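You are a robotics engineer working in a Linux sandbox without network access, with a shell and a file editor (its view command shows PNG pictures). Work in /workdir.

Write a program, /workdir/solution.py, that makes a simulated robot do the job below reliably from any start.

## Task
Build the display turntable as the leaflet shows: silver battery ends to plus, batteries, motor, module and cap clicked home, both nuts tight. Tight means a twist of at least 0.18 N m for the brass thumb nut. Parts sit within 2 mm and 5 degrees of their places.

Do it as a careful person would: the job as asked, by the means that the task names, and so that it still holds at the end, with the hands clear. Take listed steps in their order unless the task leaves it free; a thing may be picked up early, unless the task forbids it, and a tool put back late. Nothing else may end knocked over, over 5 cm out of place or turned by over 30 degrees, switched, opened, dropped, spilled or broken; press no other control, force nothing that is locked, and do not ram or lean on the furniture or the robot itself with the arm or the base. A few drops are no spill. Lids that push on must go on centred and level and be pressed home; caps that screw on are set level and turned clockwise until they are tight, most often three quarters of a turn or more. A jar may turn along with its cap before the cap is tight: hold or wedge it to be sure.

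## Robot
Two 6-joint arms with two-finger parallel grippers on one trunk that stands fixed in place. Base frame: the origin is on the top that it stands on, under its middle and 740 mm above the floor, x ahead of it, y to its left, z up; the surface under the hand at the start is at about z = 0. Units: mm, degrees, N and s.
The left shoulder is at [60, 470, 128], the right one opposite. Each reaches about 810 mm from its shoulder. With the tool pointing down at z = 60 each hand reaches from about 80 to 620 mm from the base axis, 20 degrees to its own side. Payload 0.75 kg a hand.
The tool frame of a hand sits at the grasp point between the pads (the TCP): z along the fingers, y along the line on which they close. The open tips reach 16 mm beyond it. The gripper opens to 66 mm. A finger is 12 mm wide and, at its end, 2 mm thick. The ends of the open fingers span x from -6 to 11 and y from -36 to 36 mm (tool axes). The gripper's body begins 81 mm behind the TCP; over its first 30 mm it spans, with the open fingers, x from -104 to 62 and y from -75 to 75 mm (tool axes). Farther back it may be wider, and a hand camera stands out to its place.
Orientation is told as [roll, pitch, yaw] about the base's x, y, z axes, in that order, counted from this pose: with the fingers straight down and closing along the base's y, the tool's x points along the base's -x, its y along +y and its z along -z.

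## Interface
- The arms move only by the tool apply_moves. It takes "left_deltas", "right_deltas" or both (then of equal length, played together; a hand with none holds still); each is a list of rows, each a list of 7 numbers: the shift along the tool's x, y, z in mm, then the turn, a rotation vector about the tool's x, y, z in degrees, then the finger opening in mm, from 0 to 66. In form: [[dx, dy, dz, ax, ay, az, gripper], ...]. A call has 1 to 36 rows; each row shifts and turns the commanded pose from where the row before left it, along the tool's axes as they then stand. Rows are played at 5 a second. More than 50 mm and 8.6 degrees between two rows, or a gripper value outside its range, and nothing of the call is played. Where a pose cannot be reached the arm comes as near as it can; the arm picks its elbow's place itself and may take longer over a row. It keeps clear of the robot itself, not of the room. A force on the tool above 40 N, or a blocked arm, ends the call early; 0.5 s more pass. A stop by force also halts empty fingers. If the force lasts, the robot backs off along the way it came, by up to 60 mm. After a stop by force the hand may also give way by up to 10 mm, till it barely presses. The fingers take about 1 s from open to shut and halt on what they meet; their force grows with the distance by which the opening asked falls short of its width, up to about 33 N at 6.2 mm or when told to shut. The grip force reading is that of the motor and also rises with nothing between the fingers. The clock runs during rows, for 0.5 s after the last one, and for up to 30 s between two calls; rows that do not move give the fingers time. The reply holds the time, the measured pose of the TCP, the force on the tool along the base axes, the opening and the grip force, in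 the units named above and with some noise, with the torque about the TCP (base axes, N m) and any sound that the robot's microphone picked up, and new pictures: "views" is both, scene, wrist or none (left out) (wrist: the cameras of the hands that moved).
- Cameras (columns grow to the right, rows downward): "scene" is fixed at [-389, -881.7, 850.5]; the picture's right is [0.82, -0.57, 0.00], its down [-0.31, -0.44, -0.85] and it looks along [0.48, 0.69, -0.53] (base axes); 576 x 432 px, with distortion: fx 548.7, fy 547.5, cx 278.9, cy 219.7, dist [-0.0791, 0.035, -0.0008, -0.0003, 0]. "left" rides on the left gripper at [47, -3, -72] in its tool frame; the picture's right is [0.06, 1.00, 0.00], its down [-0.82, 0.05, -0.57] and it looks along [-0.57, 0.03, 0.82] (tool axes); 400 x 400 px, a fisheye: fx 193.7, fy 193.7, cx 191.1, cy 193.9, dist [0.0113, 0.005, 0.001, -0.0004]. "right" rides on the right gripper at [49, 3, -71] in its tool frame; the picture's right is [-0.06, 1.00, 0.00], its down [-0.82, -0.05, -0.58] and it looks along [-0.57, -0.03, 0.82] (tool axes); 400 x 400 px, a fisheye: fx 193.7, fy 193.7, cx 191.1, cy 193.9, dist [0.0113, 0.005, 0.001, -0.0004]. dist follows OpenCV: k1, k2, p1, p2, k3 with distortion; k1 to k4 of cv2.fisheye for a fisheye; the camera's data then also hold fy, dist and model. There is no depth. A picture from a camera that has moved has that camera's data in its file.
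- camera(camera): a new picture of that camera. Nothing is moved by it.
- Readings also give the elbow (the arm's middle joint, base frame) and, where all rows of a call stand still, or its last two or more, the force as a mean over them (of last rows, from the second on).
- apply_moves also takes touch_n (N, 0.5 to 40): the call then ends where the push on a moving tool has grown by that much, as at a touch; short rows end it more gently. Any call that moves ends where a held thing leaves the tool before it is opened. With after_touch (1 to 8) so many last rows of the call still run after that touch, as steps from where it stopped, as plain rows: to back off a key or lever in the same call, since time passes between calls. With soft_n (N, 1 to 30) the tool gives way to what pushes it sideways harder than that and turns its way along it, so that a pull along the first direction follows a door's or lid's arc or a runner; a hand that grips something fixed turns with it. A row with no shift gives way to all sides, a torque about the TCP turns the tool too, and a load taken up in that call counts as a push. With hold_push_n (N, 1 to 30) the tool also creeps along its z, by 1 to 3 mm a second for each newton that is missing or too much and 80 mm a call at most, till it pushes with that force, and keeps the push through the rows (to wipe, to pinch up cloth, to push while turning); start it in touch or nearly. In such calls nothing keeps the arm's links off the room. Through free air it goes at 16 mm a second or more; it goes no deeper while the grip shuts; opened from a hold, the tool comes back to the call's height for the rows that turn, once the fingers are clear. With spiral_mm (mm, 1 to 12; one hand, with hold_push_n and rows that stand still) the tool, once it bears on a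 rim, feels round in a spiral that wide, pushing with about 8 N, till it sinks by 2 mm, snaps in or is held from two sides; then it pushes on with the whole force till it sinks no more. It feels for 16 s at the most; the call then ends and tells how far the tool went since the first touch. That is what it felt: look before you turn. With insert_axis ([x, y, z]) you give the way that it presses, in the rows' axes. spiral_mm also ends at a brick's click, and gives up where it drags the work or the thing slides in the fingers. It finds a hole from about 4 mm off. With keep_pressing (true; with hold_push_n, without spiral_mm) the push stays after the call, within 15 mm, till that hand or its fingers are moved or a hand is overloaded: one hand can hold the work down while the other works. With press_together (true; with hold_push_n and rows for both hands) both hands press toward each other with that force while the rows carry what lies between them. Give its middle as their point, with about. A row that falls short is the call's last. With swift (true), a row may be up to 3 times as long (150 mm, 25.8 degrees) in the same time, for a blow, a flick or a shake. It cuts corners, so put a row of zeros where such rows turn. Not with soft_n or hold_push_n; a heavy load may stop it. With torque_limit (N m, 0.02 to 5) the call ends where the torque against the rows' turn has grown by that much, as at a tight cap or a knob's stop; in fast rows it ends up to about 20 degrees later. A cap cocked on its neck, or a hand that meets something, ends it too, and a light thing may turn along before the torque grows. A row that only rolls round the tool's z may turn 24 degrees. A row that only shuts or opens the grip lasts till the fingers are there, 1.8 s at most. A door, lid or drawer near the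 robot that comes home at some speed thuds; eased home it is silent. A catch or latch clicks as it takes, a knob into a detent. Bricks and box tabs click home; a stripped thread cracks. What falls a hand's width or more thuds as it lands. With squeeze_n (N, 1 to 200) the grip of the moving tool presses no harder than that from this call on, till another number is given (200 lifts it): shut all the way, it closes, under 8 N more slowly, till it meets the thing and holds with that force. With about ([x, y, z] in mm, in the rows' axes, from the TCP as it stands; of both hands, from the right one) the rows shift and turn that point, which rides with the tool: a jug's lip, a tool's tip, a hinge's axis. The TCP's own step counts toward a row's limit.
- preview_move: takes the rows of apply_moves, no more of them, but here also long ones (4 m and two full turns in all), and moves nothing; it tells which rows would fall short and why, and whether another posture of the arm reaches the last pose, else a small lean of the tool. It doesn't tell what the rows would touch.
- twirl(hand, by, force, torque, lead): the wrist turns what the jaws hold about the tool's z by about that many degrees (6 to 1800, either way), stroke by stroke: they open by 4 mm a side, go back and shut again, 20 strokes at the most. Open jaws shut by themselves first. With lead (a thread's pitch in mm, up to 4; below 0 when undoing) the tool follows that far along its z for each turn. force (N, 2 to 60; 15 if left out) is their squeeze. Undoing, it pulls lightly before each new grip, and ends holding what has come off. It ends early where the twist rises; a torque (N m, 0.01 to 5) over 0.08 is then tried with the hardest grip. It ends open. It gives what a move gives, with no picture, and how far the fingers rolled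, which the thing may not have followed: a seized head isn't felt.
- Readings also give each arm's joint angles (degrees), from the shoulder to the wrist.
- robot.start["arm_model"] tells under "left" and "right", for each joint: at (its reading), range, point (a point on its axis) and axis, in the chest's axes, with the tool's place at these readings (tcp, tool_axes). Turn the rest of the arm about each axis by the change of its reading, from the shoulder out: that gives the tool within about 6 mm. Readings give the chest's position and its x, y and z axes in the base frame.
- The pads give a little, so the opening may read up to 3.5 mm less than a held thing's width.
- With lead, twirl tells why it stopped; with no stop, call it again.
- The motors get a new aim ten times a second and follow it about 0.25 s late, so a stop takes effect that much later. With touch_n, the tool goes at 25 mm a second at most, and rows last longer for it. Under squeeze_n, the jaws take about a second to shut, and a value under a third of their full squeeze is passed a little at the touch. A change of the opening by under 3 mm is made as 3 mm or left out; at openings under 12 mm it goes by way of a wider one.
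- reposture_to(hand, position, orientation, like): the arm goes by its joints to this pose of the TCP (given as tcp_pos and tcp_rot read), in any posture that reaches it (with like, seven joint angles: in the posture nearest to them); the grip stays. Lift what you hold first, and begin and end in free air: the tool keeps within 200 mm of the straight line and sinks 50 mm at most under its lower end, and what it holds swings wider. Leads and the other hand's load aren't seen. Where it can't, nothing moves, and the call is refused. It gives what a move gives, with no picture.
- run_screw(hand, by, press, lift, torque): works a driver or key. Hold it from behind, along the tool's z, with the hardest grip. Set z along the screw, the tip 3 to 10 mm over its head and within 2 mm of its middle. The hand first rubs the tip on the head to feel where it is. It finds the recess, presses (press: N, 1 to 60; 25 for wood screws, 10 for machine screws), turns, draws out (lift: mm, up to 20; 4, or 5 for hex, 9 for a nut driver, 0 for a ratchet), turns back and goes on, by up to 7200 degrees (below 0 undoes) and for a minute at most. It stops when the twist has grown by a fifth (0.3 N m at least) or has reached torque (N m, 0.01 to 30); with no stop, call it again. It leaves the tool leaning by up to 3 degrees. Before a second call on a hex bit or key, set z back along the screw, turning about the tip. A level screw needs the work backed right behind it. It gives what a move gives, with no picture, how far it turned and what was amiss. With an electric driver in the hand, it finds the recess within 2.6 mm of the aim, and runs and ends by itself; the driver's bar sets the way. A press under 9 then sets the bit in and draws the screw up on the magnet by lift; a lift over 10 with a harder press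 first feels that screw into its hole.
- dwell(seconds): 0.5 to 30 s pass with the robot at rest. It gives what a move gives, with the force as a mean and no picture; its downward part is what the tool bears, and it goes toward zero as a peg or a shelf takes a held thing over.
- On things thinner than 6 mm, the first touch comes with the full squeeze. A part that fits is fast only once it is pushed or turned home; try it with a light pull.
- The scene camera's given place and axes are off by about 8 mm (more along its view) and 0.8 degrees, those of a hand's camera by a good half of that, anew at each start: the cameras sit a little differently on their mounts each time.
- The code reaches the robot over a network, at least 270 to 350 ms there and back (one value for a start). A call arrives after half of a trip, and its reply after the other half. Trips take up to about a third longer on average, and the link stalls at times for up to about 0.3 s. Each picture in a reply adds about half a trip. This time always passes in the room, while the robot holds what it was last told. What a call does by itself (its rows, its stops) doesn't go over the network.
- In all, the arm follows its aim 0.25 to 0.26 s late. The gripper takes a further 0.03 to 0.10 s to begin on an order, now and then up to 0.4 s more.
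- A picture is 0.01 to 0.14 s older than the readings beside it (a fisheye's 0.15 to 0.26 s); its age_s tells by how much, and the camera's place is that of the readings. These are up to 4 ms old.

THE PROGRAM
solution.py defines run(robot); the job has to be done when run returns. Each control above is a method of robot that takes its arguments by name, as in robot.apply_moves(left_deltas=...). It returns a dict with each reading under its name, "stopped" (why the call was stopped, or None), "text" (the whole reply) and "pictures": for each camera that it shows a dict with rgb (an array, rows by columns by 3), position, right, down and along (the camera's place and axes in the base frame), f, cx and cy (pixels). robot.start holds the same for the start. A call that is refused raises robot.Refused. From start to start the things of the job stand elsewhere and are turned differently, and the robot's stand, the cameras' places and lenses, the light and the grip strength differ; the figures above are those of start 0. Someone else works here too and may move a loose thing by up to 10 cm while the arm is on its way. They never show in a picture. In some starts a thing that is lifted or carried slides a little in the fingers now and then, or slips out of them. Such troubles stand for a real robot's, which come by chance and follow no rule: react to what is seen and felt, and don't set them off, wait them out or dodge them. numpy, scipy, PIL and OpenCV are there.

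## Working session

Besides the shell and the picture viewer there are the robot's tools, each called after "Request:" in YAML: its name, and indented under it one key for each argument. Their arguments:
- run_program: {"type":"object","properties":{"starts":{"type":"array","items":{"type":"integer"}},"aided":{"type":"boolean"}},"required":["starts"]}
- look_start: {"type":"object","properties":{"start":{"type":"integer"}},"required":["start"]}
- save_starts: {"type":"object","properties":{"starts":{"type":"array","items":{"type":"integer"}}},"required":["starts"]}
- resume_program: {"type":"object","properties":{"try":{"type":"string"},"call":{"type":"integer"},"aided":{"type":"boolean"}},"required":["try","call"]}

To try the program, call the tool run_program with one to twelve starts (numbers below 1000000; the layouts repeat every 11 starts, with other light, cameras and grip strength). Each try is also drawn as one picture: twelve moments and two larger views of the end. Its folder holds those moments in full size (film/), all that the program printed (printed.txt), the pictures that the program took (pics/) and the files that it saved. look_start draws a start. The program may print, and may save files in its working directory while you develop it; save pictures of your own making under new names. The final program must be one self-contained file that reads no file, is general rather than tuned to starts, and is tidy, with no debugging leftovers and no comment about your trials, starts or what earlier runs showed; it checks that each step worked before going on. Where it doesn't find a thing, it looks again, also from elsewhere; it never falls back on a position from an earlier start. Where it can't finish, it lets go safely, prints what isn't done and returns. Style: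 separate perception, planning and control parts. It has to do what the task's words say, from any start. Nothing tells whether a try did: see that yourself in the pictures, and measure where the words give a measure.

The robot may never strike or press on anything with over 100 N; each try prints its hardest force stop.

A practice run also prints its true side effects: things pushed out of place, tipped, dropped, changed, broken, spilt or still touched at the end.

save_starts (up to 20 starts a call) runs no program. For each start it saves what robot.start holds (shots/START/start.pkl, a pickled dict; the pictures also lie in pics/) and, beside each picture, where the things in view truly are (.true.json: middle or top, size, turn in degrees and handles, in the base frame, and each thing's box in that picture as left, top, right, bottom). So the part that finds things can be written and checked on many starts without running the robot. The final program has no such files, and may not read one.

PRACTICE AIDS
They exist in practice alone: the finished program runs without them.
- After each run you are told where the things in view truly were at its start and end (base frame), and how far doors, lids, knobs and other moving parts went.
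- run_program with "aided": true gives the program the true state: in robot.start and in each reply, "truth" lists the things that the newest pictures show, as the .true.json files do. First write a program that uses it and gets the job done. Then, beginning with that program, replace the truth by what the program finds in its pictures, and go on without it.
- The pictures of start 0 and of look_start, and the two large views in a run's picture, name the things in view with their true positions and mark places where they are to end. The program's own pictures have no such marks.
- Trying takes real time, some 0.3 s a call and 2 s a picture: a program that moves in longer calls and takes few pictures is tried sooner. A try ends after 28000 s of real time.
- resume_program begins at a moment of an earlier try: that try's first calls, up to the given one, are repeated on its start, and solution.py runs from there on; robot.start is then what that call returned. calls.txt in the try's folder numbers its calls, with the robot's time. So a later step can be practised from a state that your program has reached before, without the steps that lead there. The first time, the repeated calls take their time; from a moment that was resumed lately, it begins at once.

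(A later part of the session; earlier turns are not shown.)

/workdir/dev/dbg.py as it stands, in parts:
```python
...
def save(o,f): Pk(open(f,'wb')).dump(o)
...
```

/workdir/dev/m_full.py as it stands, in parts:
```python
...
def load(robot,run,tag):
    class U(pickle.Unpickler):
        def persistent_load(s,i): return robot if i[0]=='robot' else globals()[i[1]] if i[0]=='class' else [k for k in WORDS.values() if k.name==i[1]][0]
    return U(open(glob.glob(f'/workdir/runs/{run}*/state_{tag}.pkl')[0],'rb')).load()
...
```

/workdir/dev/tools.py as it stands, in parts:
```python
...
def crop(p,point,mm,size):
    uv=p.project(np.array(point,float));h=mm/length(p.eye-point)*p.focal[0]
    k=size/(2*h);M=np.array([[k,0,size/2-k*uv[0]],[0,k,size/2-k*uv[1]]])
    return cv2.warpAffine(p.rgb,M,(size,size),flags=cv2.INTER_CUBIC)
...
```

```bash
cd /workdir; cat > dev/endviews.py <<'E'
"""Montages of a run: the end views, and the hand picture of the finished inside."""
import sys, glob, json, os
import numpy as np, cv2
from PIL import Image, ImageDraw
ds=sorted(glob.glob(f'runs/{sys.argv[1]}_start*'))
W,H=400,306
M=Image.new('RGB',(W*4,H*3)); N=Image.new('RGB',(W*4,W*3))
for i,d in enumerate(ds):
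    tag=d.split('start')[1]
    f=sorted(glob.glob(d+'/film/*.png'))[-1]
    im=Image.open(f).convert('RGB').crop((110,10,560,355)).resize((W,H),Image.LANCZOS)
    ImageDraw.Draw(im).text((4,4),tag,fill=(255,0,0)); M.paste(im,((i%4)*W,(i//4)*H))
    best=[]
    for f in glob.glob(d+'/pics/*.png'):
        if 'scene' in f: continue
        n=int(os.path.basename(f).split('_')[0])
        j=json.load(open(f[:-4]+'.json'))
        if j['position'][2]<185: continue
        im=cv2.cvtColor(cv2.imread(f),cv2.COLOR_BGR2HSV)[20:260,60:330]
        h,s,v=[im[...,k].astype(int) for k in range(3)]
        R=(((h<7)|(h>172))&(s>130)&(v>80)); B=((h>103)&(h<122)&(s>130)&(v>70)); G=((h>50)&(h<78)&(s>90)&(v>50)); T=((h>82)&(h<96)&(s>140)&(v>60))
        if R.sum()<500 or B.sum()<100 or R.sum()>4000: continue
        c=np.argwhere(R).mean(0)
        if np.linalg.norm(c-np.argwhere(B).mean(0))>60: continue
        best.append((int(G.sum()+T.sum()),n,f,c))
    if not best: print(tag,'none'); continue
    b=max(best,key=lambda b:b[0]); cy,cx=b[3]+(20,60)
    im=Image.open(b[2]).convert('RGB').crop((int(cx-100),int(cy-100),int(cx+100),int(cy+100))).resize((W,W),Image.LANCZOS)
    ImageDraw.Draw(im).text((4,4),f'{tag} {b[1]}',fill=(255,0,0)); N.paste(im,((i%4)*W,(i//4)*W))
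M.save('/tmp/ends.png'); N.save('/tmp/inner.png')
E
python3 dev/endviews.py 050
```

```text
(no output)
```

View /tmp/ends.png

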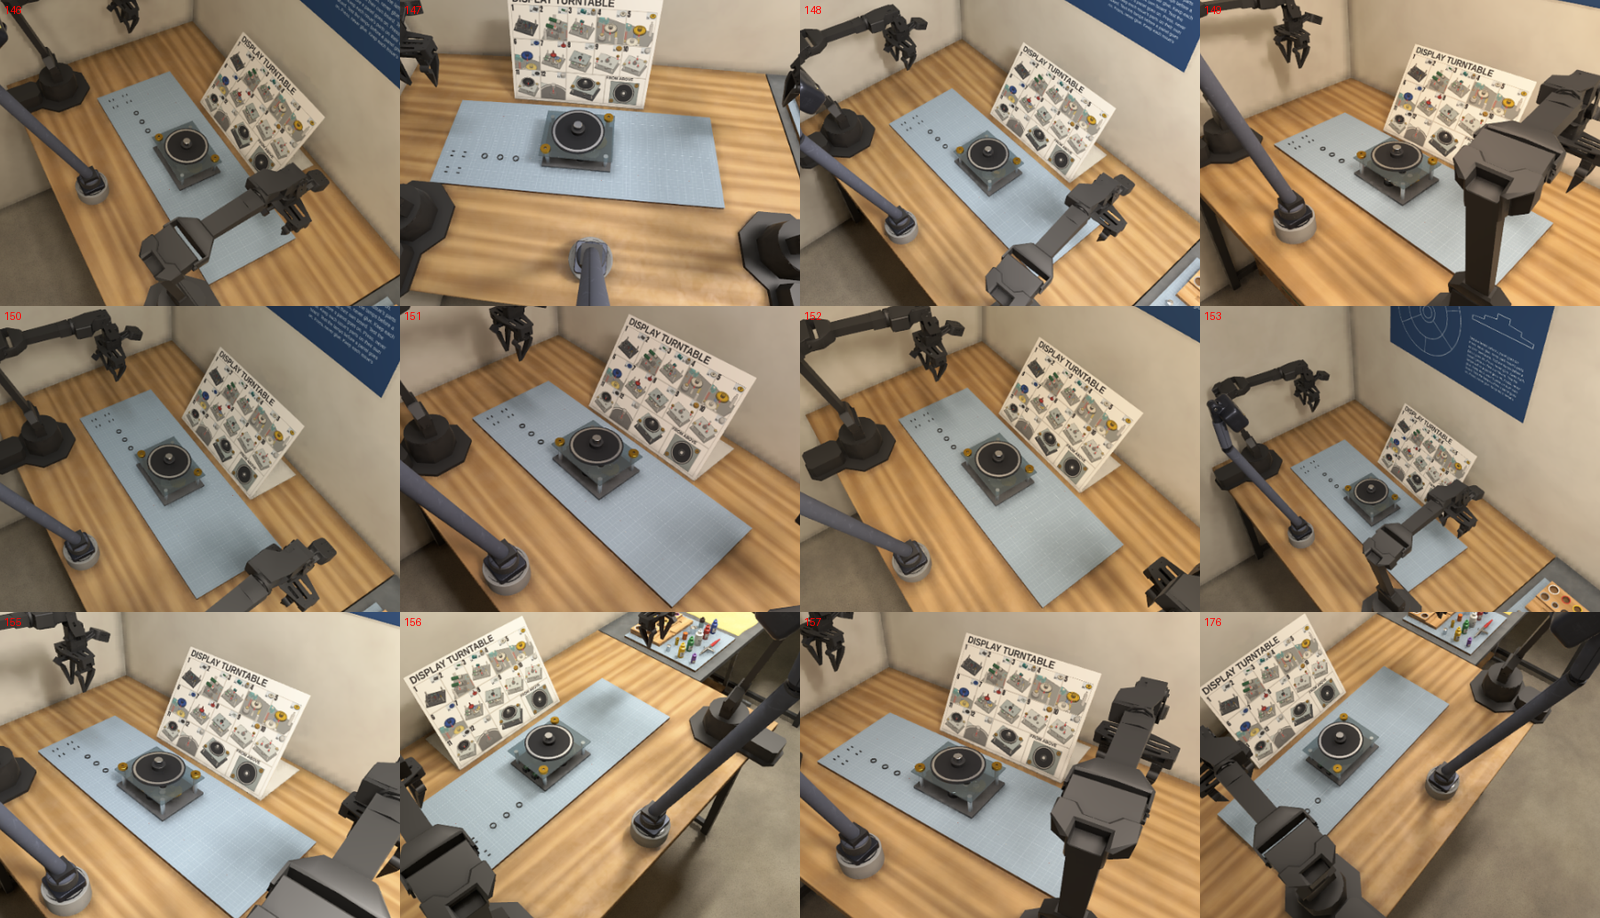

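View /tmp/inner.png

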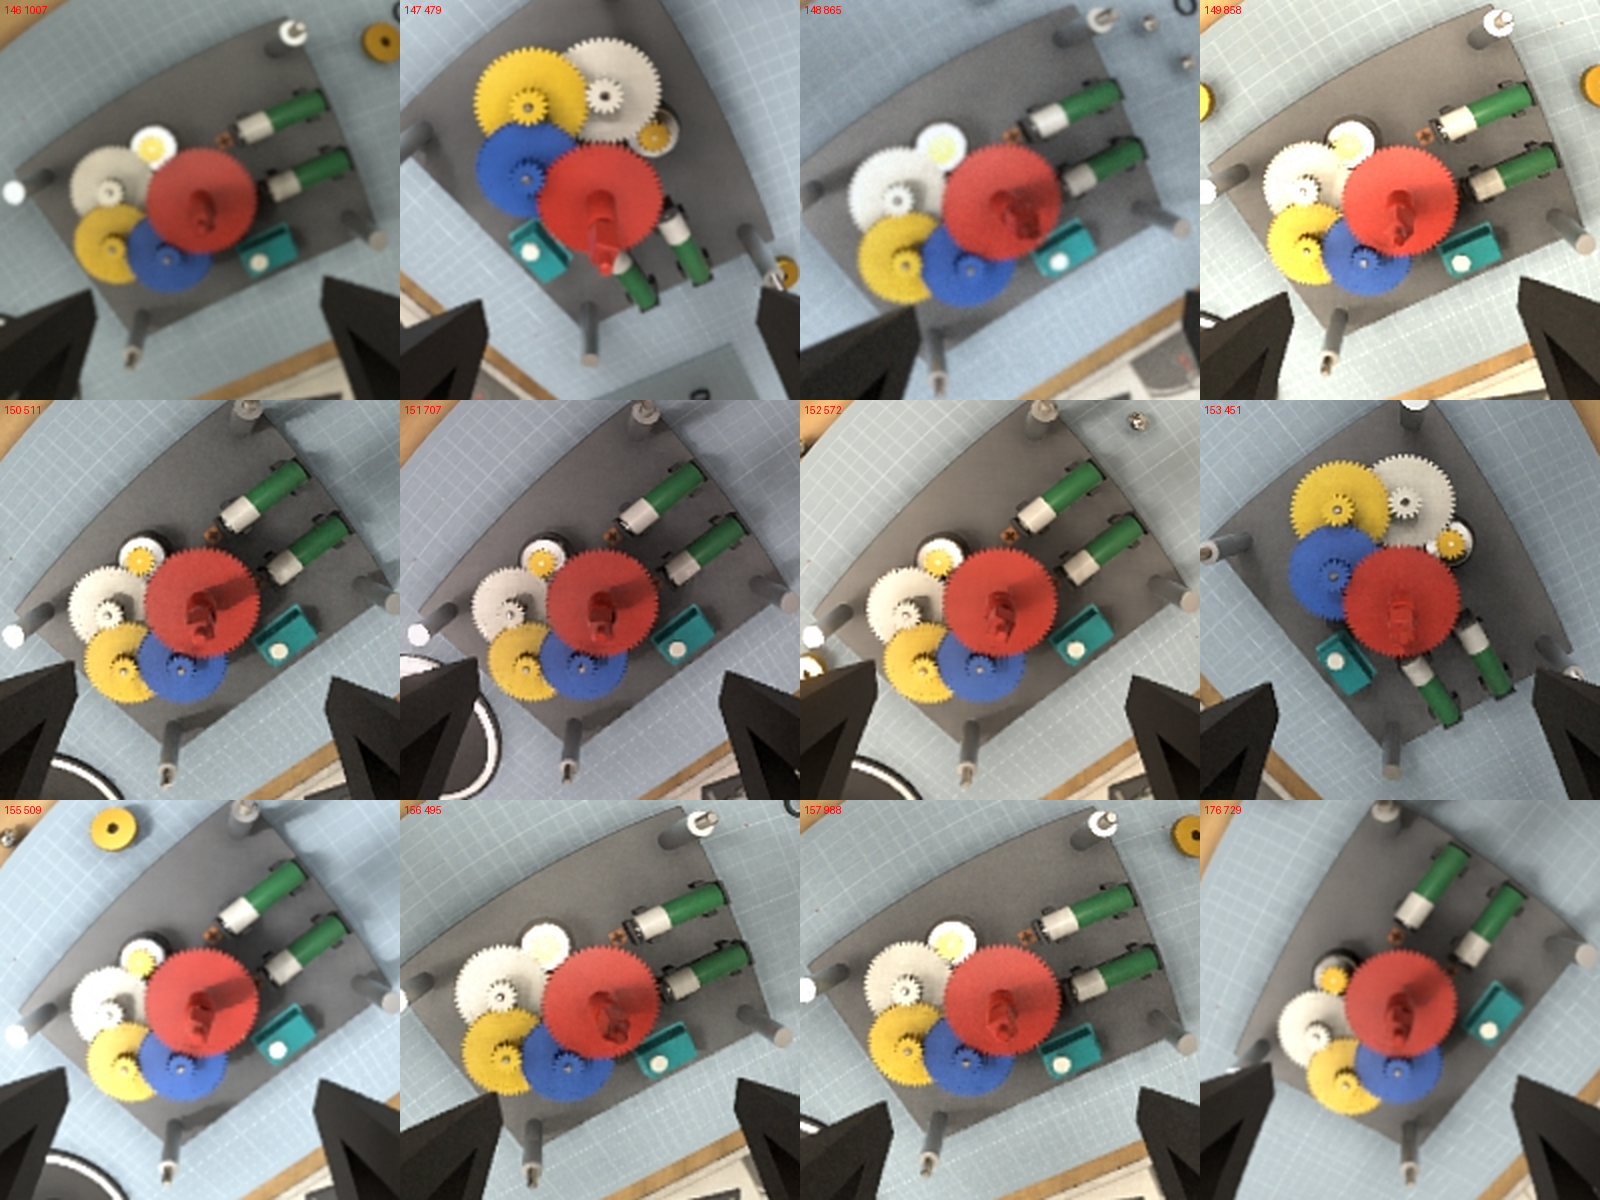

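```bash
cd /workdir; grep -n -i "click" solution.py | head -50; grep -n "^class \|^def \|^# ===\|^# ---" solution.py | sed -n 1,200p | cut -c1-110
```

```text
4:closely, picked up, sighted over its seat and put in. Its click, a picture of it in its seat or the
528:    crown: tuple = None   # where it is pressed, if it has to click home
542:    def clicks(self):
2070:        """Pushes down ever harder, till something clicks or it holds against that force.
2463:        """Lets the load down, and pushes it if it has to click; tells whether it went on."""
2465:        height = arm.descend(goal, point, -3.5 if kind.clicks else kind.standoff - 3, steering=0, stride=2)
2468:        if not kind.clicks:
2477:        """Presses a part that stands in its seat with the shut fingertips, till it clicks."""
2650:        """Looks whether a part is in its seat, and presses it home if it has not clicked.
2659:                if "snap" in arm.heard if kind.clicks else kind.tolerates(error):
2661:                if kind.clicks:
2663:        if kind.clicks and "snap" in arm.heard:
2664:            print(f"The {kind.name} has clicked, though the pictures do not confirm that it is in its seat.")
22:class Trouble(Exception):
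26:class Misfit(Trouble):
30:class Stopped(Trouble):
34:# =====================================================================================
36:# =====================================================================================
43:def unit(v):
48:def length(v):
52:def ramp(values, none, full):
56:def wrap(angle, period=360.0):
60:def turn(vector):
65:def turn_of(matrix):
70:def turn_between(a, b):
78:def angle_between(a, b):
82:def heading(v):
86:def pose(rotation=np.eye(3), position=(0, 0, 0)):
92:def shift(x, y, z):
96:def spin(angle):
100:def pitch(angle):
104:def moved(frame, vector):
108:def inverse(frame):
112:def carry(frame, points):
116:def nudge(step):
121:def gap(a, b):
127:def tilt_of(frame):
131:def levelled(frame):
135:def circle(count):
140:def disc(radius):
144:class Solid:
206:def rod(diameter, low, high, at=(0, 0), edges="tsb"):
210:def box(size, low, high, at=(0, 0), edges="tsb", clear=False):
214:class Shape:
277:class LaidShape:
298:class Fingers:
361:class Chain:
458:# =====================================================================================
460:# =====================================================================================
476:def chassis_shape():
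502:def plate_shape():
509:def ring(radius, height):
514:class Kind:
590:def gear(paint, diameter, name):
665:class Part:
686:class Workplace:
776:# =====================================================================================
778:# =====================================================================================
787:def camera_pose(shot):
792:class Picture:
916:class Fit:
924:def visible_contour(shape, frame, picture, hiders):
936:def edge_equations(contour, frame, picture, reach, grain=0.0):
956:def fit_shape(shape, guess, pictures, spread, reaches=(3, 2, 1.4, 1, 0.8), hiders=(), start=None,
987:def chassis_guesses(picture):
1014:def search_chassis(picture, guesses):
1027:def commonest_tone(tones):
1036:class Calibration:
1104:def find_fingers(picture):
1120:class Blob:
1136:def find_blobs(picture, kind, height=16.0, least=0.25):
1151:def likeness(kind, frame, picture, paints=None):
1165:def doubt(kind, across, along, tilt, yaw):
1171:def unrolled(kind, rotation):
1177:def rest_poses(workplace, kind, blob):
1205:def search_reaches(kind, point, picture):
1211:def footing(workplace, kind, frame, is_level):
1217:def recognise(workplace, kind, blob, pictures):
1231:def sight(workplace, kind, pictures, known, spot):
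1246:def take_stock(workplace, pictures, kinds, spot=None):
1267:def unexplained_patches(workplace, kind, pictures):
1294:def attitudes(kind):
1303:def stray_poses(workplace, kind, point):
1317:def lying_poses(workplace, kind, point):
1324:def rest_likelihood(workplace, kind, frame):
1333:def best_explanations(workplace, kind, pictures, guesses, spread):
1345:def find_strays(workplace, kind, pictures, spot=None):
1367:def track(part, picture, between_fingers=False):
1385:def shows_hole(part, picture):
1392:def right_way_round(part, pictures):
1409:def glitter(point, picture):
1414:def squared_up(kind, held):
1422:def fit_in_hand(kind, held, pictures, spread, starts, reaches=(2.5, 2, 1.4, 1, 0.8)):
1430:def find_grasp(kind, expected, pictures):
1437:def find_slide(kind, held, pictures):
1449:def refit_chassis(workplace, pictures, hiders=()):
1459:def find_post(post, place, picture, hiders):
1467:def find_in_seat(workplace, kind, seat, pictures):
1480:def square_turn(square, frame, pictures):
1487:# =====================================================================================
1489:# =====================================================================================
1503:def hand_points(opening):
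1509:def hand_clearance(workplace, hand, opening, but=None):
1514:def widest_opening(workplace, hand, width, margins, but=None):
1521:def elbow_room(workplace, arm, joints):
1525:def posture(workplace, arm, hand):
1531:def outward(arm, point):
1535:def roll_of(arm, hand):
1540:def aimed(arm, point, offset, roll, lean=(0, 0, 0)):
1546:def swerve(workplace, point, berth):
1555:def rest_pose(arm):
1559:def viewpoint(workplace, arm, point, offset, roll, lean=(0, 0, 0)):
1570:def survey_points(workplace, stagger):
1585:def grip_of(kind, yaw, lean):
1592:def way_out(part, grip):
1598:def strain(arm, hand):
1608:def crowding(workplace, arm, hand, opening, but=None, slack=0.0):
1621:def easiest(workplace, arm, hands, opening, but=None, slack=0.0):
1633:def turns_of(target, symmetry):
1637:def pecks(kind):
1646:class Carry:
1653:def grip_groups(kind, symmetry):
1661:def plan_carry(workplace, arm, part, targets, bound=np.inf, but=None, groups=None):
1683:def free_spots(workplace, part, arms):
1701:def plan_righting(workplace, arm, part):
1725:def plan_delivery(workplace, arm, arms, part, targets):
1743:def within_reach(workplace, arm, hand):
1759:def loaded_clearance(workplace, arm, hand, opening):
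1767:def arches(workplace, arm, ends):
1779:def sidestep(workplace, arm, hand, opening):
1788:def detours(workplace, arm, ends, opening):
1797:def plan_travel(workplace, arm, goal, opening):
1822:# =====================================================================================
1824:# =====================================================================================
1826:class Arm:
2085:class Crew:
2144:class Scout:
2336:class Handler:
2492:class NutDriver:
2581:class Builder:
2709:def run(robot):
```

```bash
cd /workdir; sed -n 1,33p solution.py; sed -n 2400,2719p solution.py
```

```text
"""Builds the display turntable as its leaflet shows.

The hands' cameras calibrate both arms on the chassis and find the parts. Each part is looked at
closely, picked up, sighted over its seat and put in. Its click, a picture of it in its seat or the
twist that it stands has to bear the step out before the next one begins.

The file has five parts: geometry, the kit and its workplace, perception, planning and control.
Units are millimetres, degrees and newtons; a pose is a 4 x 4 matrix.
"""

import copy
import itertools
from contextlib import suppress
from dataclasses import dataclass, replace
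from functools import cached_property, lru_cache

import cv2
import numpy as np
from scipy.spatial.transform import Rotation


class Trouble(Exception):
    """A step did not work out."""


class Misfit(Trouble):
    """A part and its seat do not meet; the chassis may not be where it was."""


class Stopped(Trouble):
    """The robot ended a move early."""


        """Takes the load to some height over one of these poses; returns that one, and a picture."""
        for _ in range(3):
            hands = [target @ inverse(arm.held) for target in targets]
            goal = easiest(self.workplace, arm, hands, arm.span + 4, slack=2.0)[1]
            if goal is None:
                raise Trouble(f"the {arm.load.name} cannot be put there as it is held")
            target = goal @ arm.held
            picture = self.crew.travel(arm, within_reach(self.workplace, arm, moved(goal, height * Z)), look=True)
            if not self.has_slid(arm, picture):
                break
        return target, picture

    def put_down(self, arm, targets):
        """Sets the load down on the bench at one of these poses."""
        target, _ = self.bring(arm, targets, 26)
        arm.approach(target @ inverse(arm.held), arm.held[:3, 3], 18, 4)
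        self.let_down(arm)

    def let_down(self, arm):
        """Lowers the load where it is till something bears it, and lets it go."""
        skin = carry(arm.hand @ arm.held, arm.load.shape.skin)
        drop = (skin[:, 2] - self.workplace.floor(skin)).min()
        arm.heard = ""
        arm.descend(moved(arm.hand, -drop * Z), arm.held[:3, 3], -6, steering=0, stride=2)
        part = Part(arm.load, arm.hand @ arm.held)
        self.release(arm)
        self.workplace.note([part])

    def release(self, arm):
        opening = widest_opening(self.workplace, arm.hand, arm.span, (16, 12, 9, 6))
        arm.load = None
        arm.relax()
        arm.set_opening(opening)
        arm.rise(30)

    def insert(self, arm, seat):
        """Puts the load into its seat on the chassis."""
        kind, workplace = arm.load, self.workplace
        hover = kind.guide + kind.overhang + 24
        for peck in pecks(kind):
            target, picture = self.bring(arm, turns_of(workplace.chassis @ seat @ peck, kind.symmetry), hover)
            tried = inverse(workplace.chassis) @ target
            self.scout.sight_seat(arm, seat, picture)
            target, is_in = workplace.chassis @ tried, False
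            with suppress(Stopped):
                is_in = self._line_up(arm, target, hover - 8) and self._enter(arm, target)
            if is_in or arm.has_lost_load():
                return self.release(arm)
            arm.rise(max(hover - (arm.hand @ arm.held - target)[2, 3], 2))
        raise Misfit(f"the {kind.name} does not go into its place")

    @staticmethod
    def _line_up(arm, target, height):
        """Brings the load down to just over what it goes on; tells whether it is in line there."""
        goal, point, guide = target @ inverse(arm.held), arm.held[:3, 3], arm.load.guide
        for _ in range(3):
            arm.approach(goal, point, height, guide + 1.5)
            if length(arm.miss(goal, point)[:2]) < 1.1:
                return True
            arm.rise(height - guide + 3)
        return False

    def _enter(self, arm, target):
        """Lets the load down, and pushes it if it has to click; tells whether it went on."""
        kind, goal, point = arm.load, target @ inverse(arm.held), arm.held[:3, 3]
        height = arm.descend(goal, point, -3.5 if kind.clicks else kind.standoff - 3, steering=0, stride=2)
        if arm.has_lost_load():
            return False
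        if not kind.clicks:
            return height < max(kind.standoff + 2.1, 4.5)
        with suppress(Stopped):
            if height < kind.guide + 1 and arm.push(goal, point, self.NUDGING, self.MOUTH) <= self.MOUTH:
                arm.push(goal, point, self.PUSHING, leeway=kind.leeway)
        miss = arm.miss(goal, point)
        return "snap" in arm.heard or (-miss[2] < 1.5 and length(miss[:2]) < kind.leeway)

    def press_home(self, arm, kind, seat):
        """Presses a part that stands in its seat with the shut fingertips, till it clicks."""
        crown = self.workplace.chassis @ seat @ shift(*kind.crown)
        hands = [turned @ spin(90) @ pitch(lean) @ pose(POINTING_DOWN) @ shift(*-Fingers.TIP)
                 for turned in turns_of(crown, 2 if kind.length else 24) for lean in LEANS[:5]]
        goal = easiest(self.workplace, arm, hands, 0, slack=2.0)[1]
        if goal is None:
            raise Trouble(f"the {kind.name} cannot be pressed")
        self.crew.travel(arm, within_reach(self.workplace, arm, moved(goal, (kind.guide + 24) * Z)), 0)
        with suppress(Stopped):
            arm.approach(goal, Fingers.TIP, kind.guide + 16, -3)
            arm.push(goal, Fingers.TIP, self.PRESSING)
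        arm.relax()
        arm.rise(25)


class NutDriver:
    """Turns a thumb nut down its stud with the wrist, and tight."""

    STROKE = 300.0       # degrees
    SINKS = 0.8          # mm a stroke
    TIGHT = 0.31         # N m as read; a third of it is the wrist's own friction
    AMPLE = 0.36
    GRIP = np.array([0.0, 0.0, Fingers.TIP_Z + NUT.tips + 1])  # the nut's underside, from the tool

    def __init__(self, crew, scout, seat):
        self.crew, self.scout, self.seat = crew, scout, seat
        self.arm = crew.nearest(self.foot)

    @property
    def foot(self):
        return carry(self.crew.workplace.chassis, self.seat[:3, 3])

    def drive(self):
        """Returns the hardest twist that the nut has stood."""
        self.run_down(np.clip(self.height(), 0.3, NUT.standoff))
        twist = self.tighten()
        if self.height() > 2.5 or twist < self.TIGHT:
            raise Trouble("the nut is not tight")
        return twist

    def height(self):
        """How far the nut stands over the plate."""
        error = self.scout.seat_error(self.arm, NUT, self.seat)
        if error is None:
            raise Trouble("the nut is not to be seen on its stud")
        return error[2]

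    def hand_at(self, height, roll):
        return aimed(self.arm, self.foot + height * Z, self.GRIP, roll)

    def come_down(self, height, roll):
        arm, goal = self.arm, self.hand_at(height, roll)
        hover = within_reach(self.crew.workplace, arm, moved(goal, 26 * Z))
        self.crew.travel(arm, hover, NUT.width + 16)
        arm.approach(goal, self.GRIP, 16, 1)

    def grip(self, height):
        arm = self.arm
        for leeway in (1.2, 1.2, 1.5, 2, 2.5, 2.5):
            goal = self.hand_at(height, roll_of(arm, arm.hand))
            if length(arm.miss(goal, self.GRIP)) > leeway:
                arm.align(goal, self.GRIP, onward=0 * Z)
        arm.set_opening(0)
        if not -3.5 < arm.width - NUT.width < 1.5:
            self.let_go()
            raise Trouble("the fingers missed the nut")
        arm.bear_down(arm.hand, self.GRIP, 3)

    def let_go(self):
        self.arm.relax(NUT.width + 16)

    def run_down(self, height):
        """Turns the nut till it meets resistance."""
        arm = self.arm
        self.come_down(height, self.STROKE / 2)
        for _ in range(12):
            self.grip(height)
            try:
                arm.roll(self.STROKE, rate=23 if height > 2 else 12, torque_limit=0.08)
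            except Stopped:
                self.let_go()
                return arm.rise(20)
            self.let_go()
            height = max(height - self.SINKS, 0.3)
            arm.roll(-self.STROKE)
        arm.rise(20)
        raise Trouble("the nut does not run down its thread")

    def tighten(self):
        """Short twists, since the hand rolls off a nut that no longer turns; returns the hardest."""
        arm, hardest = self.arm, 0.0
        self.come_down(0.3, 30)
        for _ in range(4):
            self.grip(0.3)
            for _ in range(3):
                arm.roll(5, rate=3, still=0)
                hardest = max(hardest, arm.torque[2])
            self.let_go()
            if hardest > self.AMPLE:
                break
        arm.rise(20)
        return hardest


class Builder:
    """Works through the leaflet, step by step."""

    def __init__(self, robot):
        self.crew = Crew(robot)
        self.scout = Scout(self.crew)
        self.handler = Handler(self.crew, self.scout)
        self.steps = list(LEAFLET)

    @property
    def workplace(self):
        return self.crew.workplace

    def build(self):
        self.scout.get_bearings()
        self.scout.survey()
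        while self.steps:
            self.install(*self.steps[0])
            self.steps.pop(0)

    def install(self, kind, seat):
        if kind is PLATTER:
            seat = seat @ self.persist(self.scout.shaft_turn, 3)
        seat = self.persist(lambda: self.deliver(kind, seat), 15)
        if kind is NUT:
            twist = self.persist(NutDriver(self.crew, self.scout, seat).drive, 3)
            print(f"A nut is tight; the wrist read {twist:.2f} N m.")
        self.workplace.add_built(Part(kind, self.workplace.chassis @ seat))

    def persist(self, action, attempts):
        """Repeats an action till it returns a result."""
        troubles = []
        for _ in range(attempts):
            try:
                result = action()
                if result is not None:
                    return result
            except Trouble as trouble:
                print(f"Trying again: {trouble}.")
                troubles.append(trouble)
                with suppress(Trouble):
                    self.recover(troubles)
        raise troubles[-1] if troubles else Trouble("a part does not get nearer to its seat")

    def recover(self, troubles):
        """Frees the hands after the last of these troubles, and looks again at what may have been mistaken."""
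        self.empty_hands()
        if isinstance(troubles[-1], Misfit):
            self.scout.find_chassis_again()
        if len(troubles) % 4 == 0:
            self.scout.look_afresh(self.steps[0][0])

    def deliver(self, kind, seat):
        """Takes a part toward its seat; once it is there, returns the pose it has on the chassis."""
        self.empty_hands()
        arm, part = self.choose(kind, seat)
        part = self.scout.inspect(arm, part)
        targets = turns_of(self.workplace.chassis @ seat, kind.symmetry)
        way = plan_delivery(self.workplace, arm, self.crew.arms, part, targets)
        if way.grip is None:
            self.workplace.forget_around(part)
            raise Trouble(f"no way to grip the {kind.name} is free")
        self.handler.pick(arm, part, way.grip)
        if way.stopovers:
            return self.handler.put_down(arm, way.stopovers)
        self.handler.insert(arm, seat)
        return self.confirm(arm, kind, seat)

    def confirm(self, arm, kind, seat):
        """Looks whether a part is in its seat, and presses it home if it has not clicked.

        Returns its pose on the chassis.
        """
        for _ in range(3):
            with suppress(Trouble):
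                error = self.scout.seat_error(arm, kind, seat)
                if error is None:
                    continue
                if "snap" in arm.heard if kind.clicks else kind.tolerates(error):
                    return seat @ levelled(nudge(error)) if kind.is_large else seat
                if kind.clicks:
                    self.handler.press_home(arm, kind, seat)
        if kind.clicks and "snap" in arm.heard:
            print(f"The {kind.name} has clicked, though the pictures do not confirm that it is in its seat.")
            return seat
        self.scout.look_around(kind, carry(self.workplace.chassis, seat[:3, 3]))
        raise Trouble(f"the {kind.name} is not home in its seat")

    def choose(self, kind, seat):
        """The arm and the part that suit a step best."""
        for _ in range(2):
            if not self.workplace.candidates(kind):
                self.scout.hunt(kind)
        pairs = [(arm, part) for part in self.workplace.candidates(kind) for arm in self.crew.arms]
        if not pairs:
            raise Trouble(f"no {kind.name} is to be seen")
        targets = turns_of(self.workplace.chassis @ seat, kind.symmetry)

        def cost(pair):
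            arm, part = pair
            direct = plan_carry(self.workplace, arm, part, targets, 2 * RELAY_COST).cost
            return min(direct, RELAY_COST + 1 + length(part.position - arm.chain.shoulder) / 200)

        return min(pairs, key=cost)

    def empty_hands(self):
        """Puts down a part that is still held, and looks where a lost one fell."""
        for arm in self.crew.arms:
            spots = free_spots(self.workplace, Part(arm.load, arm.hand), [arm])[:3] if arm.load else []
            for targets in [*(turns_of(spot, 24) for spot in spots), [self.handler.origin]]:
                if arm.load and not arm.has_lost_load():
                    with suppress(Trouble):
                        self.handler.put_down(arm, targets)
            if arm.has_lost_load():
                kind, below = arm.load, (arm.hand @ arm.held)[:3, 3] * (X + Y)
                arm.load = None
                self.scout.look_around(kind, below + BOARD_TOP * Z)
            elif arm.load:
                self.handler.let_down(arm)

    def withdraw(self):
        with suppress(Trouble):
            self.empty_hands()
        for arm in self.crew.arms:
            with suppress(Trouble):
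                self.crew.park(arm)


def run(robot):
    builder = Builder(robot)
    try:
        builder.build()
        print("The turntable is built.")
    except Trouble as trouble:
        print(f"Stopped: {trouble}.")
        print("Not done:", ", ".join(kind.name for kind, _ in builder.steps))
    finally:
        if builder.workplace:
            builder.withdraw()
```

```bash
cd /workdir; python3 - <<'E'
from PIL import Image, ImageDraw
import glob, json, numpy as np, cv2, os
d='runs/050_start148'
rows=[]
for f in glob.glob(d+'/pics/*.png'):
    if 'scene' in f: continue
    n=int(os.path.basename(f).split('_')[0])
    j=json.load(open(f[:-4]+'.json'))
    im=cv2.cvtColor(cv2.imread(f),cv2.COLOR_BGR2HSV)[100:280,110:290]
    h,s,v=[im[...,k].astype(int) for k in range(3)]
    T=((h>82)&(h<96)&(s>140)&(v>50)).sum()
    rows.append((n,int(T),f,j['position']))
rows.sort()
sel=[r for r in rows if r[1]>250 and r[0]<720]
print([(r[0],r[1]) for r in sel])
sel=sel[:40] if len(sel)<=40 else [sel[int(k)] for k in np.linspace(0,len(sel)-1,40)]
W=200
M=Image.new('RGB',(W*8,W*5))
for i,r in enumerate(sel):
    im=Image.open(r[2]).convert('RGB').crop((100,90,300,290))
    ImageDraw.Draw(im).text((4,4),str(r[0]),fill=(255,0,0)); M.paste(im,((i%8)*W,(i//8)*W))
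M.save('/tmp/m148.png')
E
```

```text
[(269, 254), (272, 365), (410, 386), (416, 578), (426, 1458), (429, 1496), (430, 1635), (431, 378), (461, 458), (463, 266), (486, 580), (512, 598), (544, 451), (546, 549), (561, 311), (562, 387), (584, 572), (675, 321)]
```

View /tmp/m148.png

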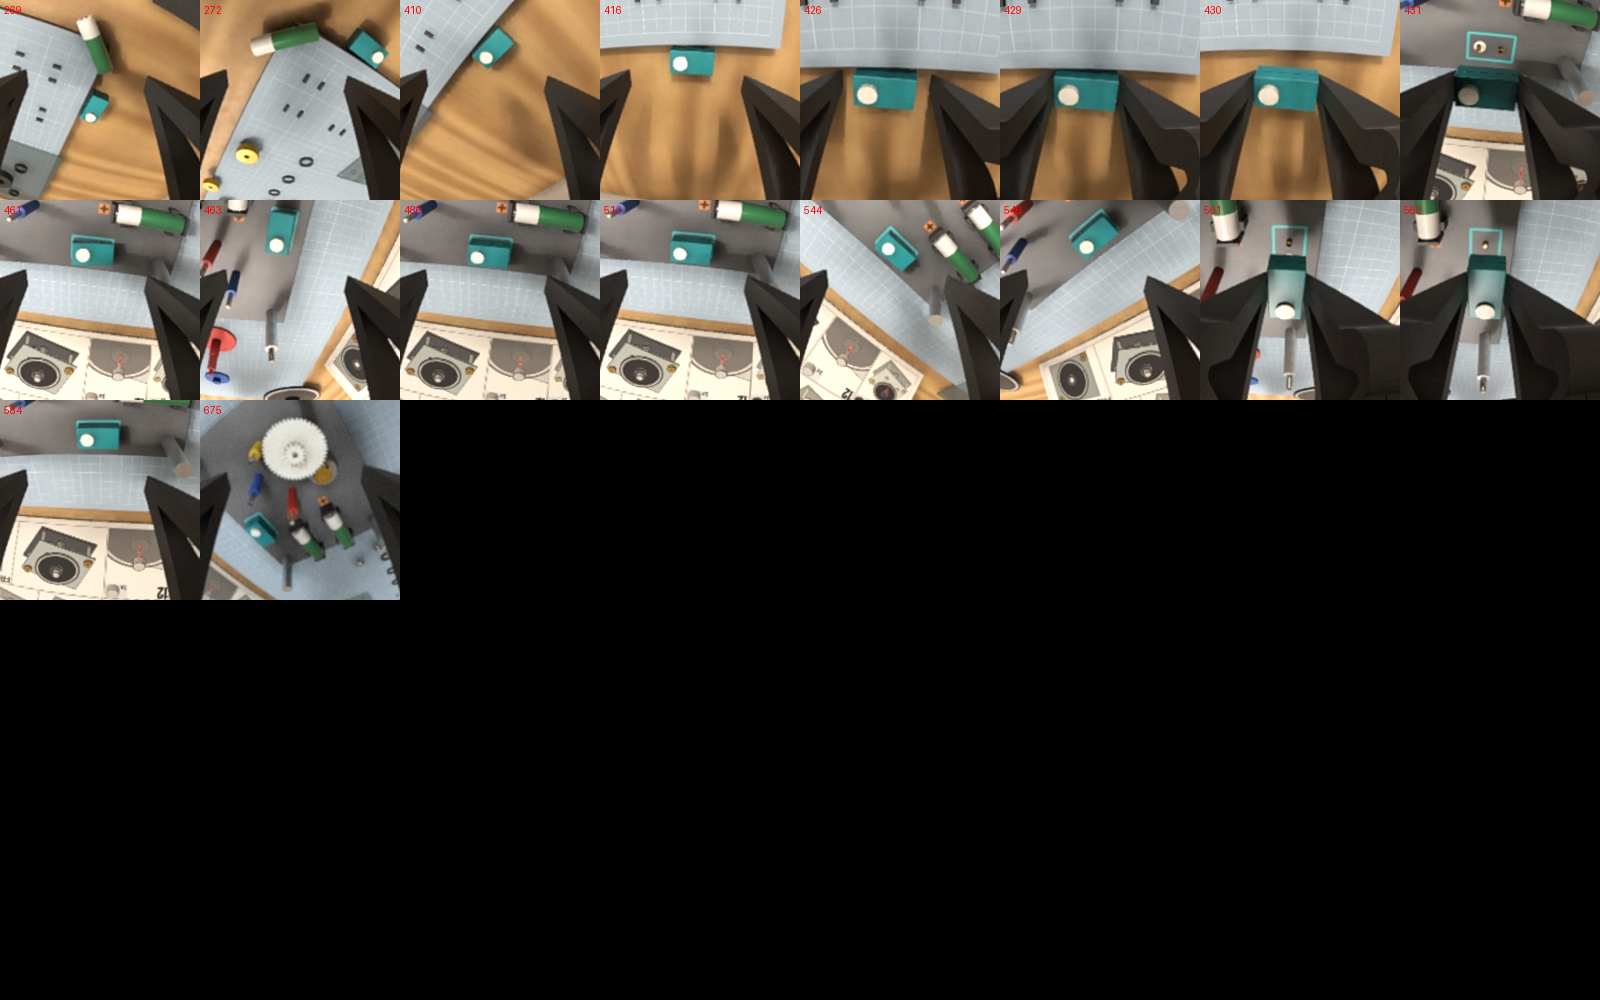

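```bash
cd /workdir; python3 - <<'E'
from PIL import Image, ImageDraw
import glob, json, numpy as np, cv2, os
ds=sorted(glob.glob('runs/050_start*'))+sorted(glob.glob('runs/049_start*'))
W=330
M=Image.new('RGB',(W*6,W*4))
for i,d in enumerate(ds):
    tag=d.split('start')[1]; c=[]
    for f in glob.glob(d+'/pics/*.png'):
        if 'scene' in f: continue
        n=int(os.path.basename(f).split('_')[0])
        j=json.load(open(f[:-4]+'.json'))
        bgr=cv2.imread(f); im=cv2.cvtColor(bgr,cv2.COLOR_BGR2HSV)[40:230,90:300]
        h,s,v=[im[...,k].astype(int) for k in range(3)]
        R=(((h<7)|(h>172))&(s>130)&(v>70))
        if not 60<R.sum()<1500: continue
        cy,cx=np.median(np.argwhere(R),0)+(40,90)
        ring=cv2.cvtColor(bgr,cv2.COLOR_BGR2GRAY)[max(int(cy-55),0):int(cy+55),int(cx-55):int(cx+55)]
        if (ring<45).mean()>0.12: continue
        c.append((n,f,cx,cy))
    c.sort(); n,f,cx,cy=c[-1]
    im=Image.open(f).convert('RGB').crop((int(cx-95),int(cy-95),int(cx+95),int(cy+95))).resize((W,W),Image.LANCZOS)
    ImageDraw.Draw(im).text((4,4),f'{tag} {n}',fill=(255,0,0)); M.paste(im,((i%6)*W,(i//6)*W))
M.save('/tmp/balls.png')
E
```

```text
(no output)
```

View /tmp/balls.png

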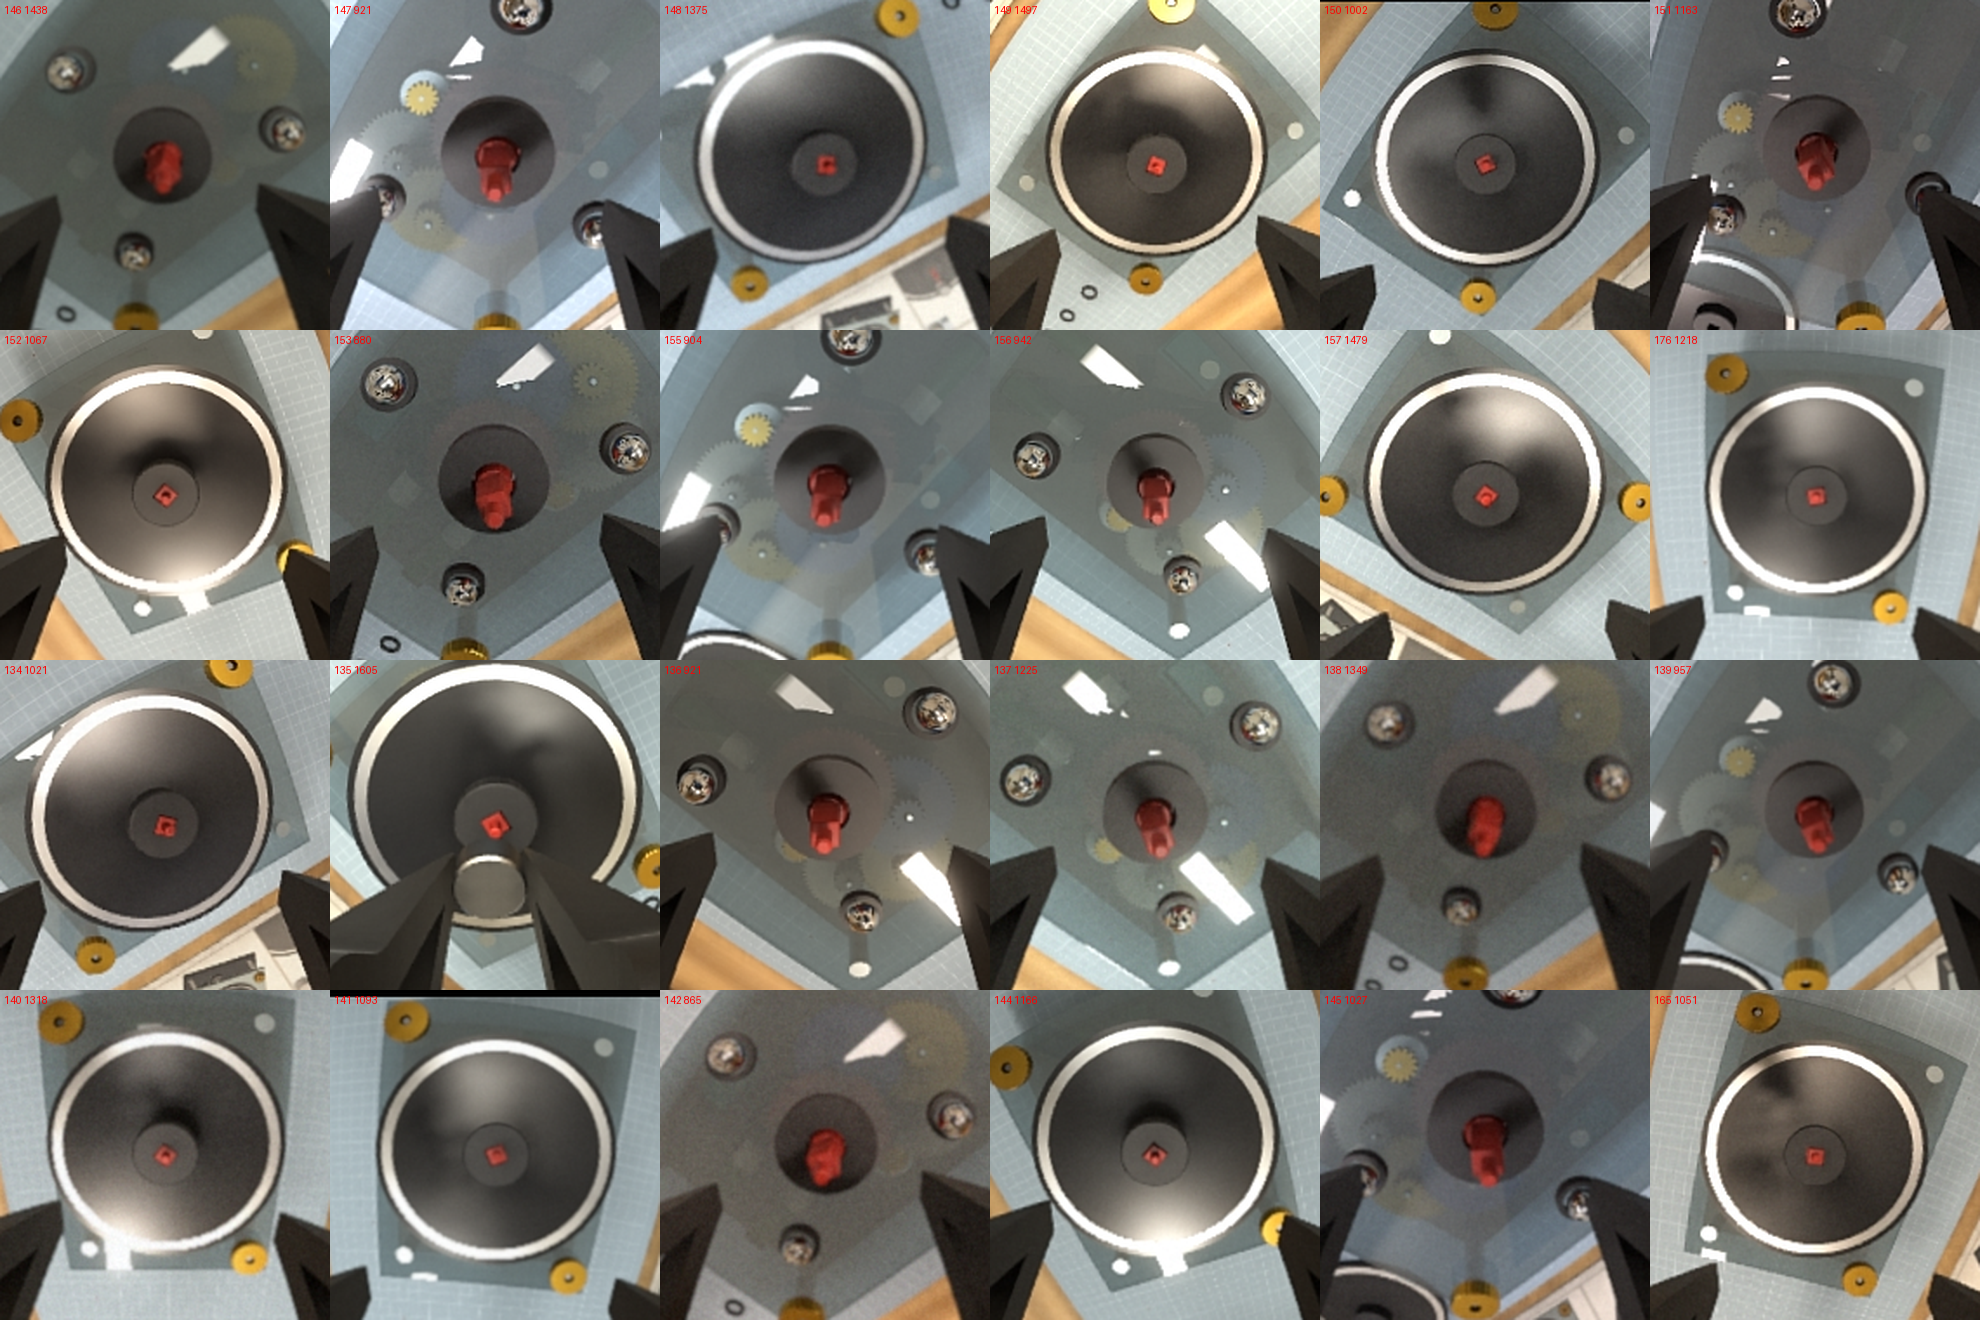

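```bash
cd /workdir; python3 - <<'E'
from PIL import Image, ImageDraw
import glob, json, numpy as np, cv2, os
ds=[f'runs/050_start{s}' for s in (150,151,152,176)]+[f'runs/049_start{s}' for s in (134,135,140,141,144,165)]
W=330
M=Image.new('RGB',(W*5,W*4))
for i,d in enumerate(ds):
    tag=d.split('start')[1]; c=[]
    for f in glob.glob(d+'/pics/*.png'):
        if 'scene' in f: continue
        n=int(os.path.basename(f).split('_')[0])
        bgr=cv2.imread(f); im=cv2.cvtColor(bgr,cv2.COLOR_BGR2HSV)[40:230,90:300]
        h,s,v=[im[...,k].astype(int) for k in range(3)]
        R=(((h<7)|(h>172))&(s>130)&(v>60))
        if not 240<R.sum()<1500: continue
        cy,cx=np.median(np.argwhere(R),0)+(40,90)
        ring=cv2.cvtColor(bgr,cv2.COLOR_BGR2GRAY)[max(int(cy-55),0):int(cy+55),int(cx-55):int(cx+55)]
        if (ring<45).mean()>0.2: continue
        c.append((n,f,cx,cy))
    c.sort()
    for r,(n,f,cx,cy) in enumerate(c[-2:]):
        im=Image.open(f).convert('RGB').crop((int(cx-110),int(cy-110),int(cx+110),int(cy+110))).resize((W,W),Image.LANCZOS)
        ImageDraw.Draw(im).text((4,4),f'{tag} {n}',fill=(255,0,0)); M.paste(im,((i%5)*W,(2*(i//5)+r)*W))
M.save('/tmp/balls2.png')
E
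```

```text
(no output)
```

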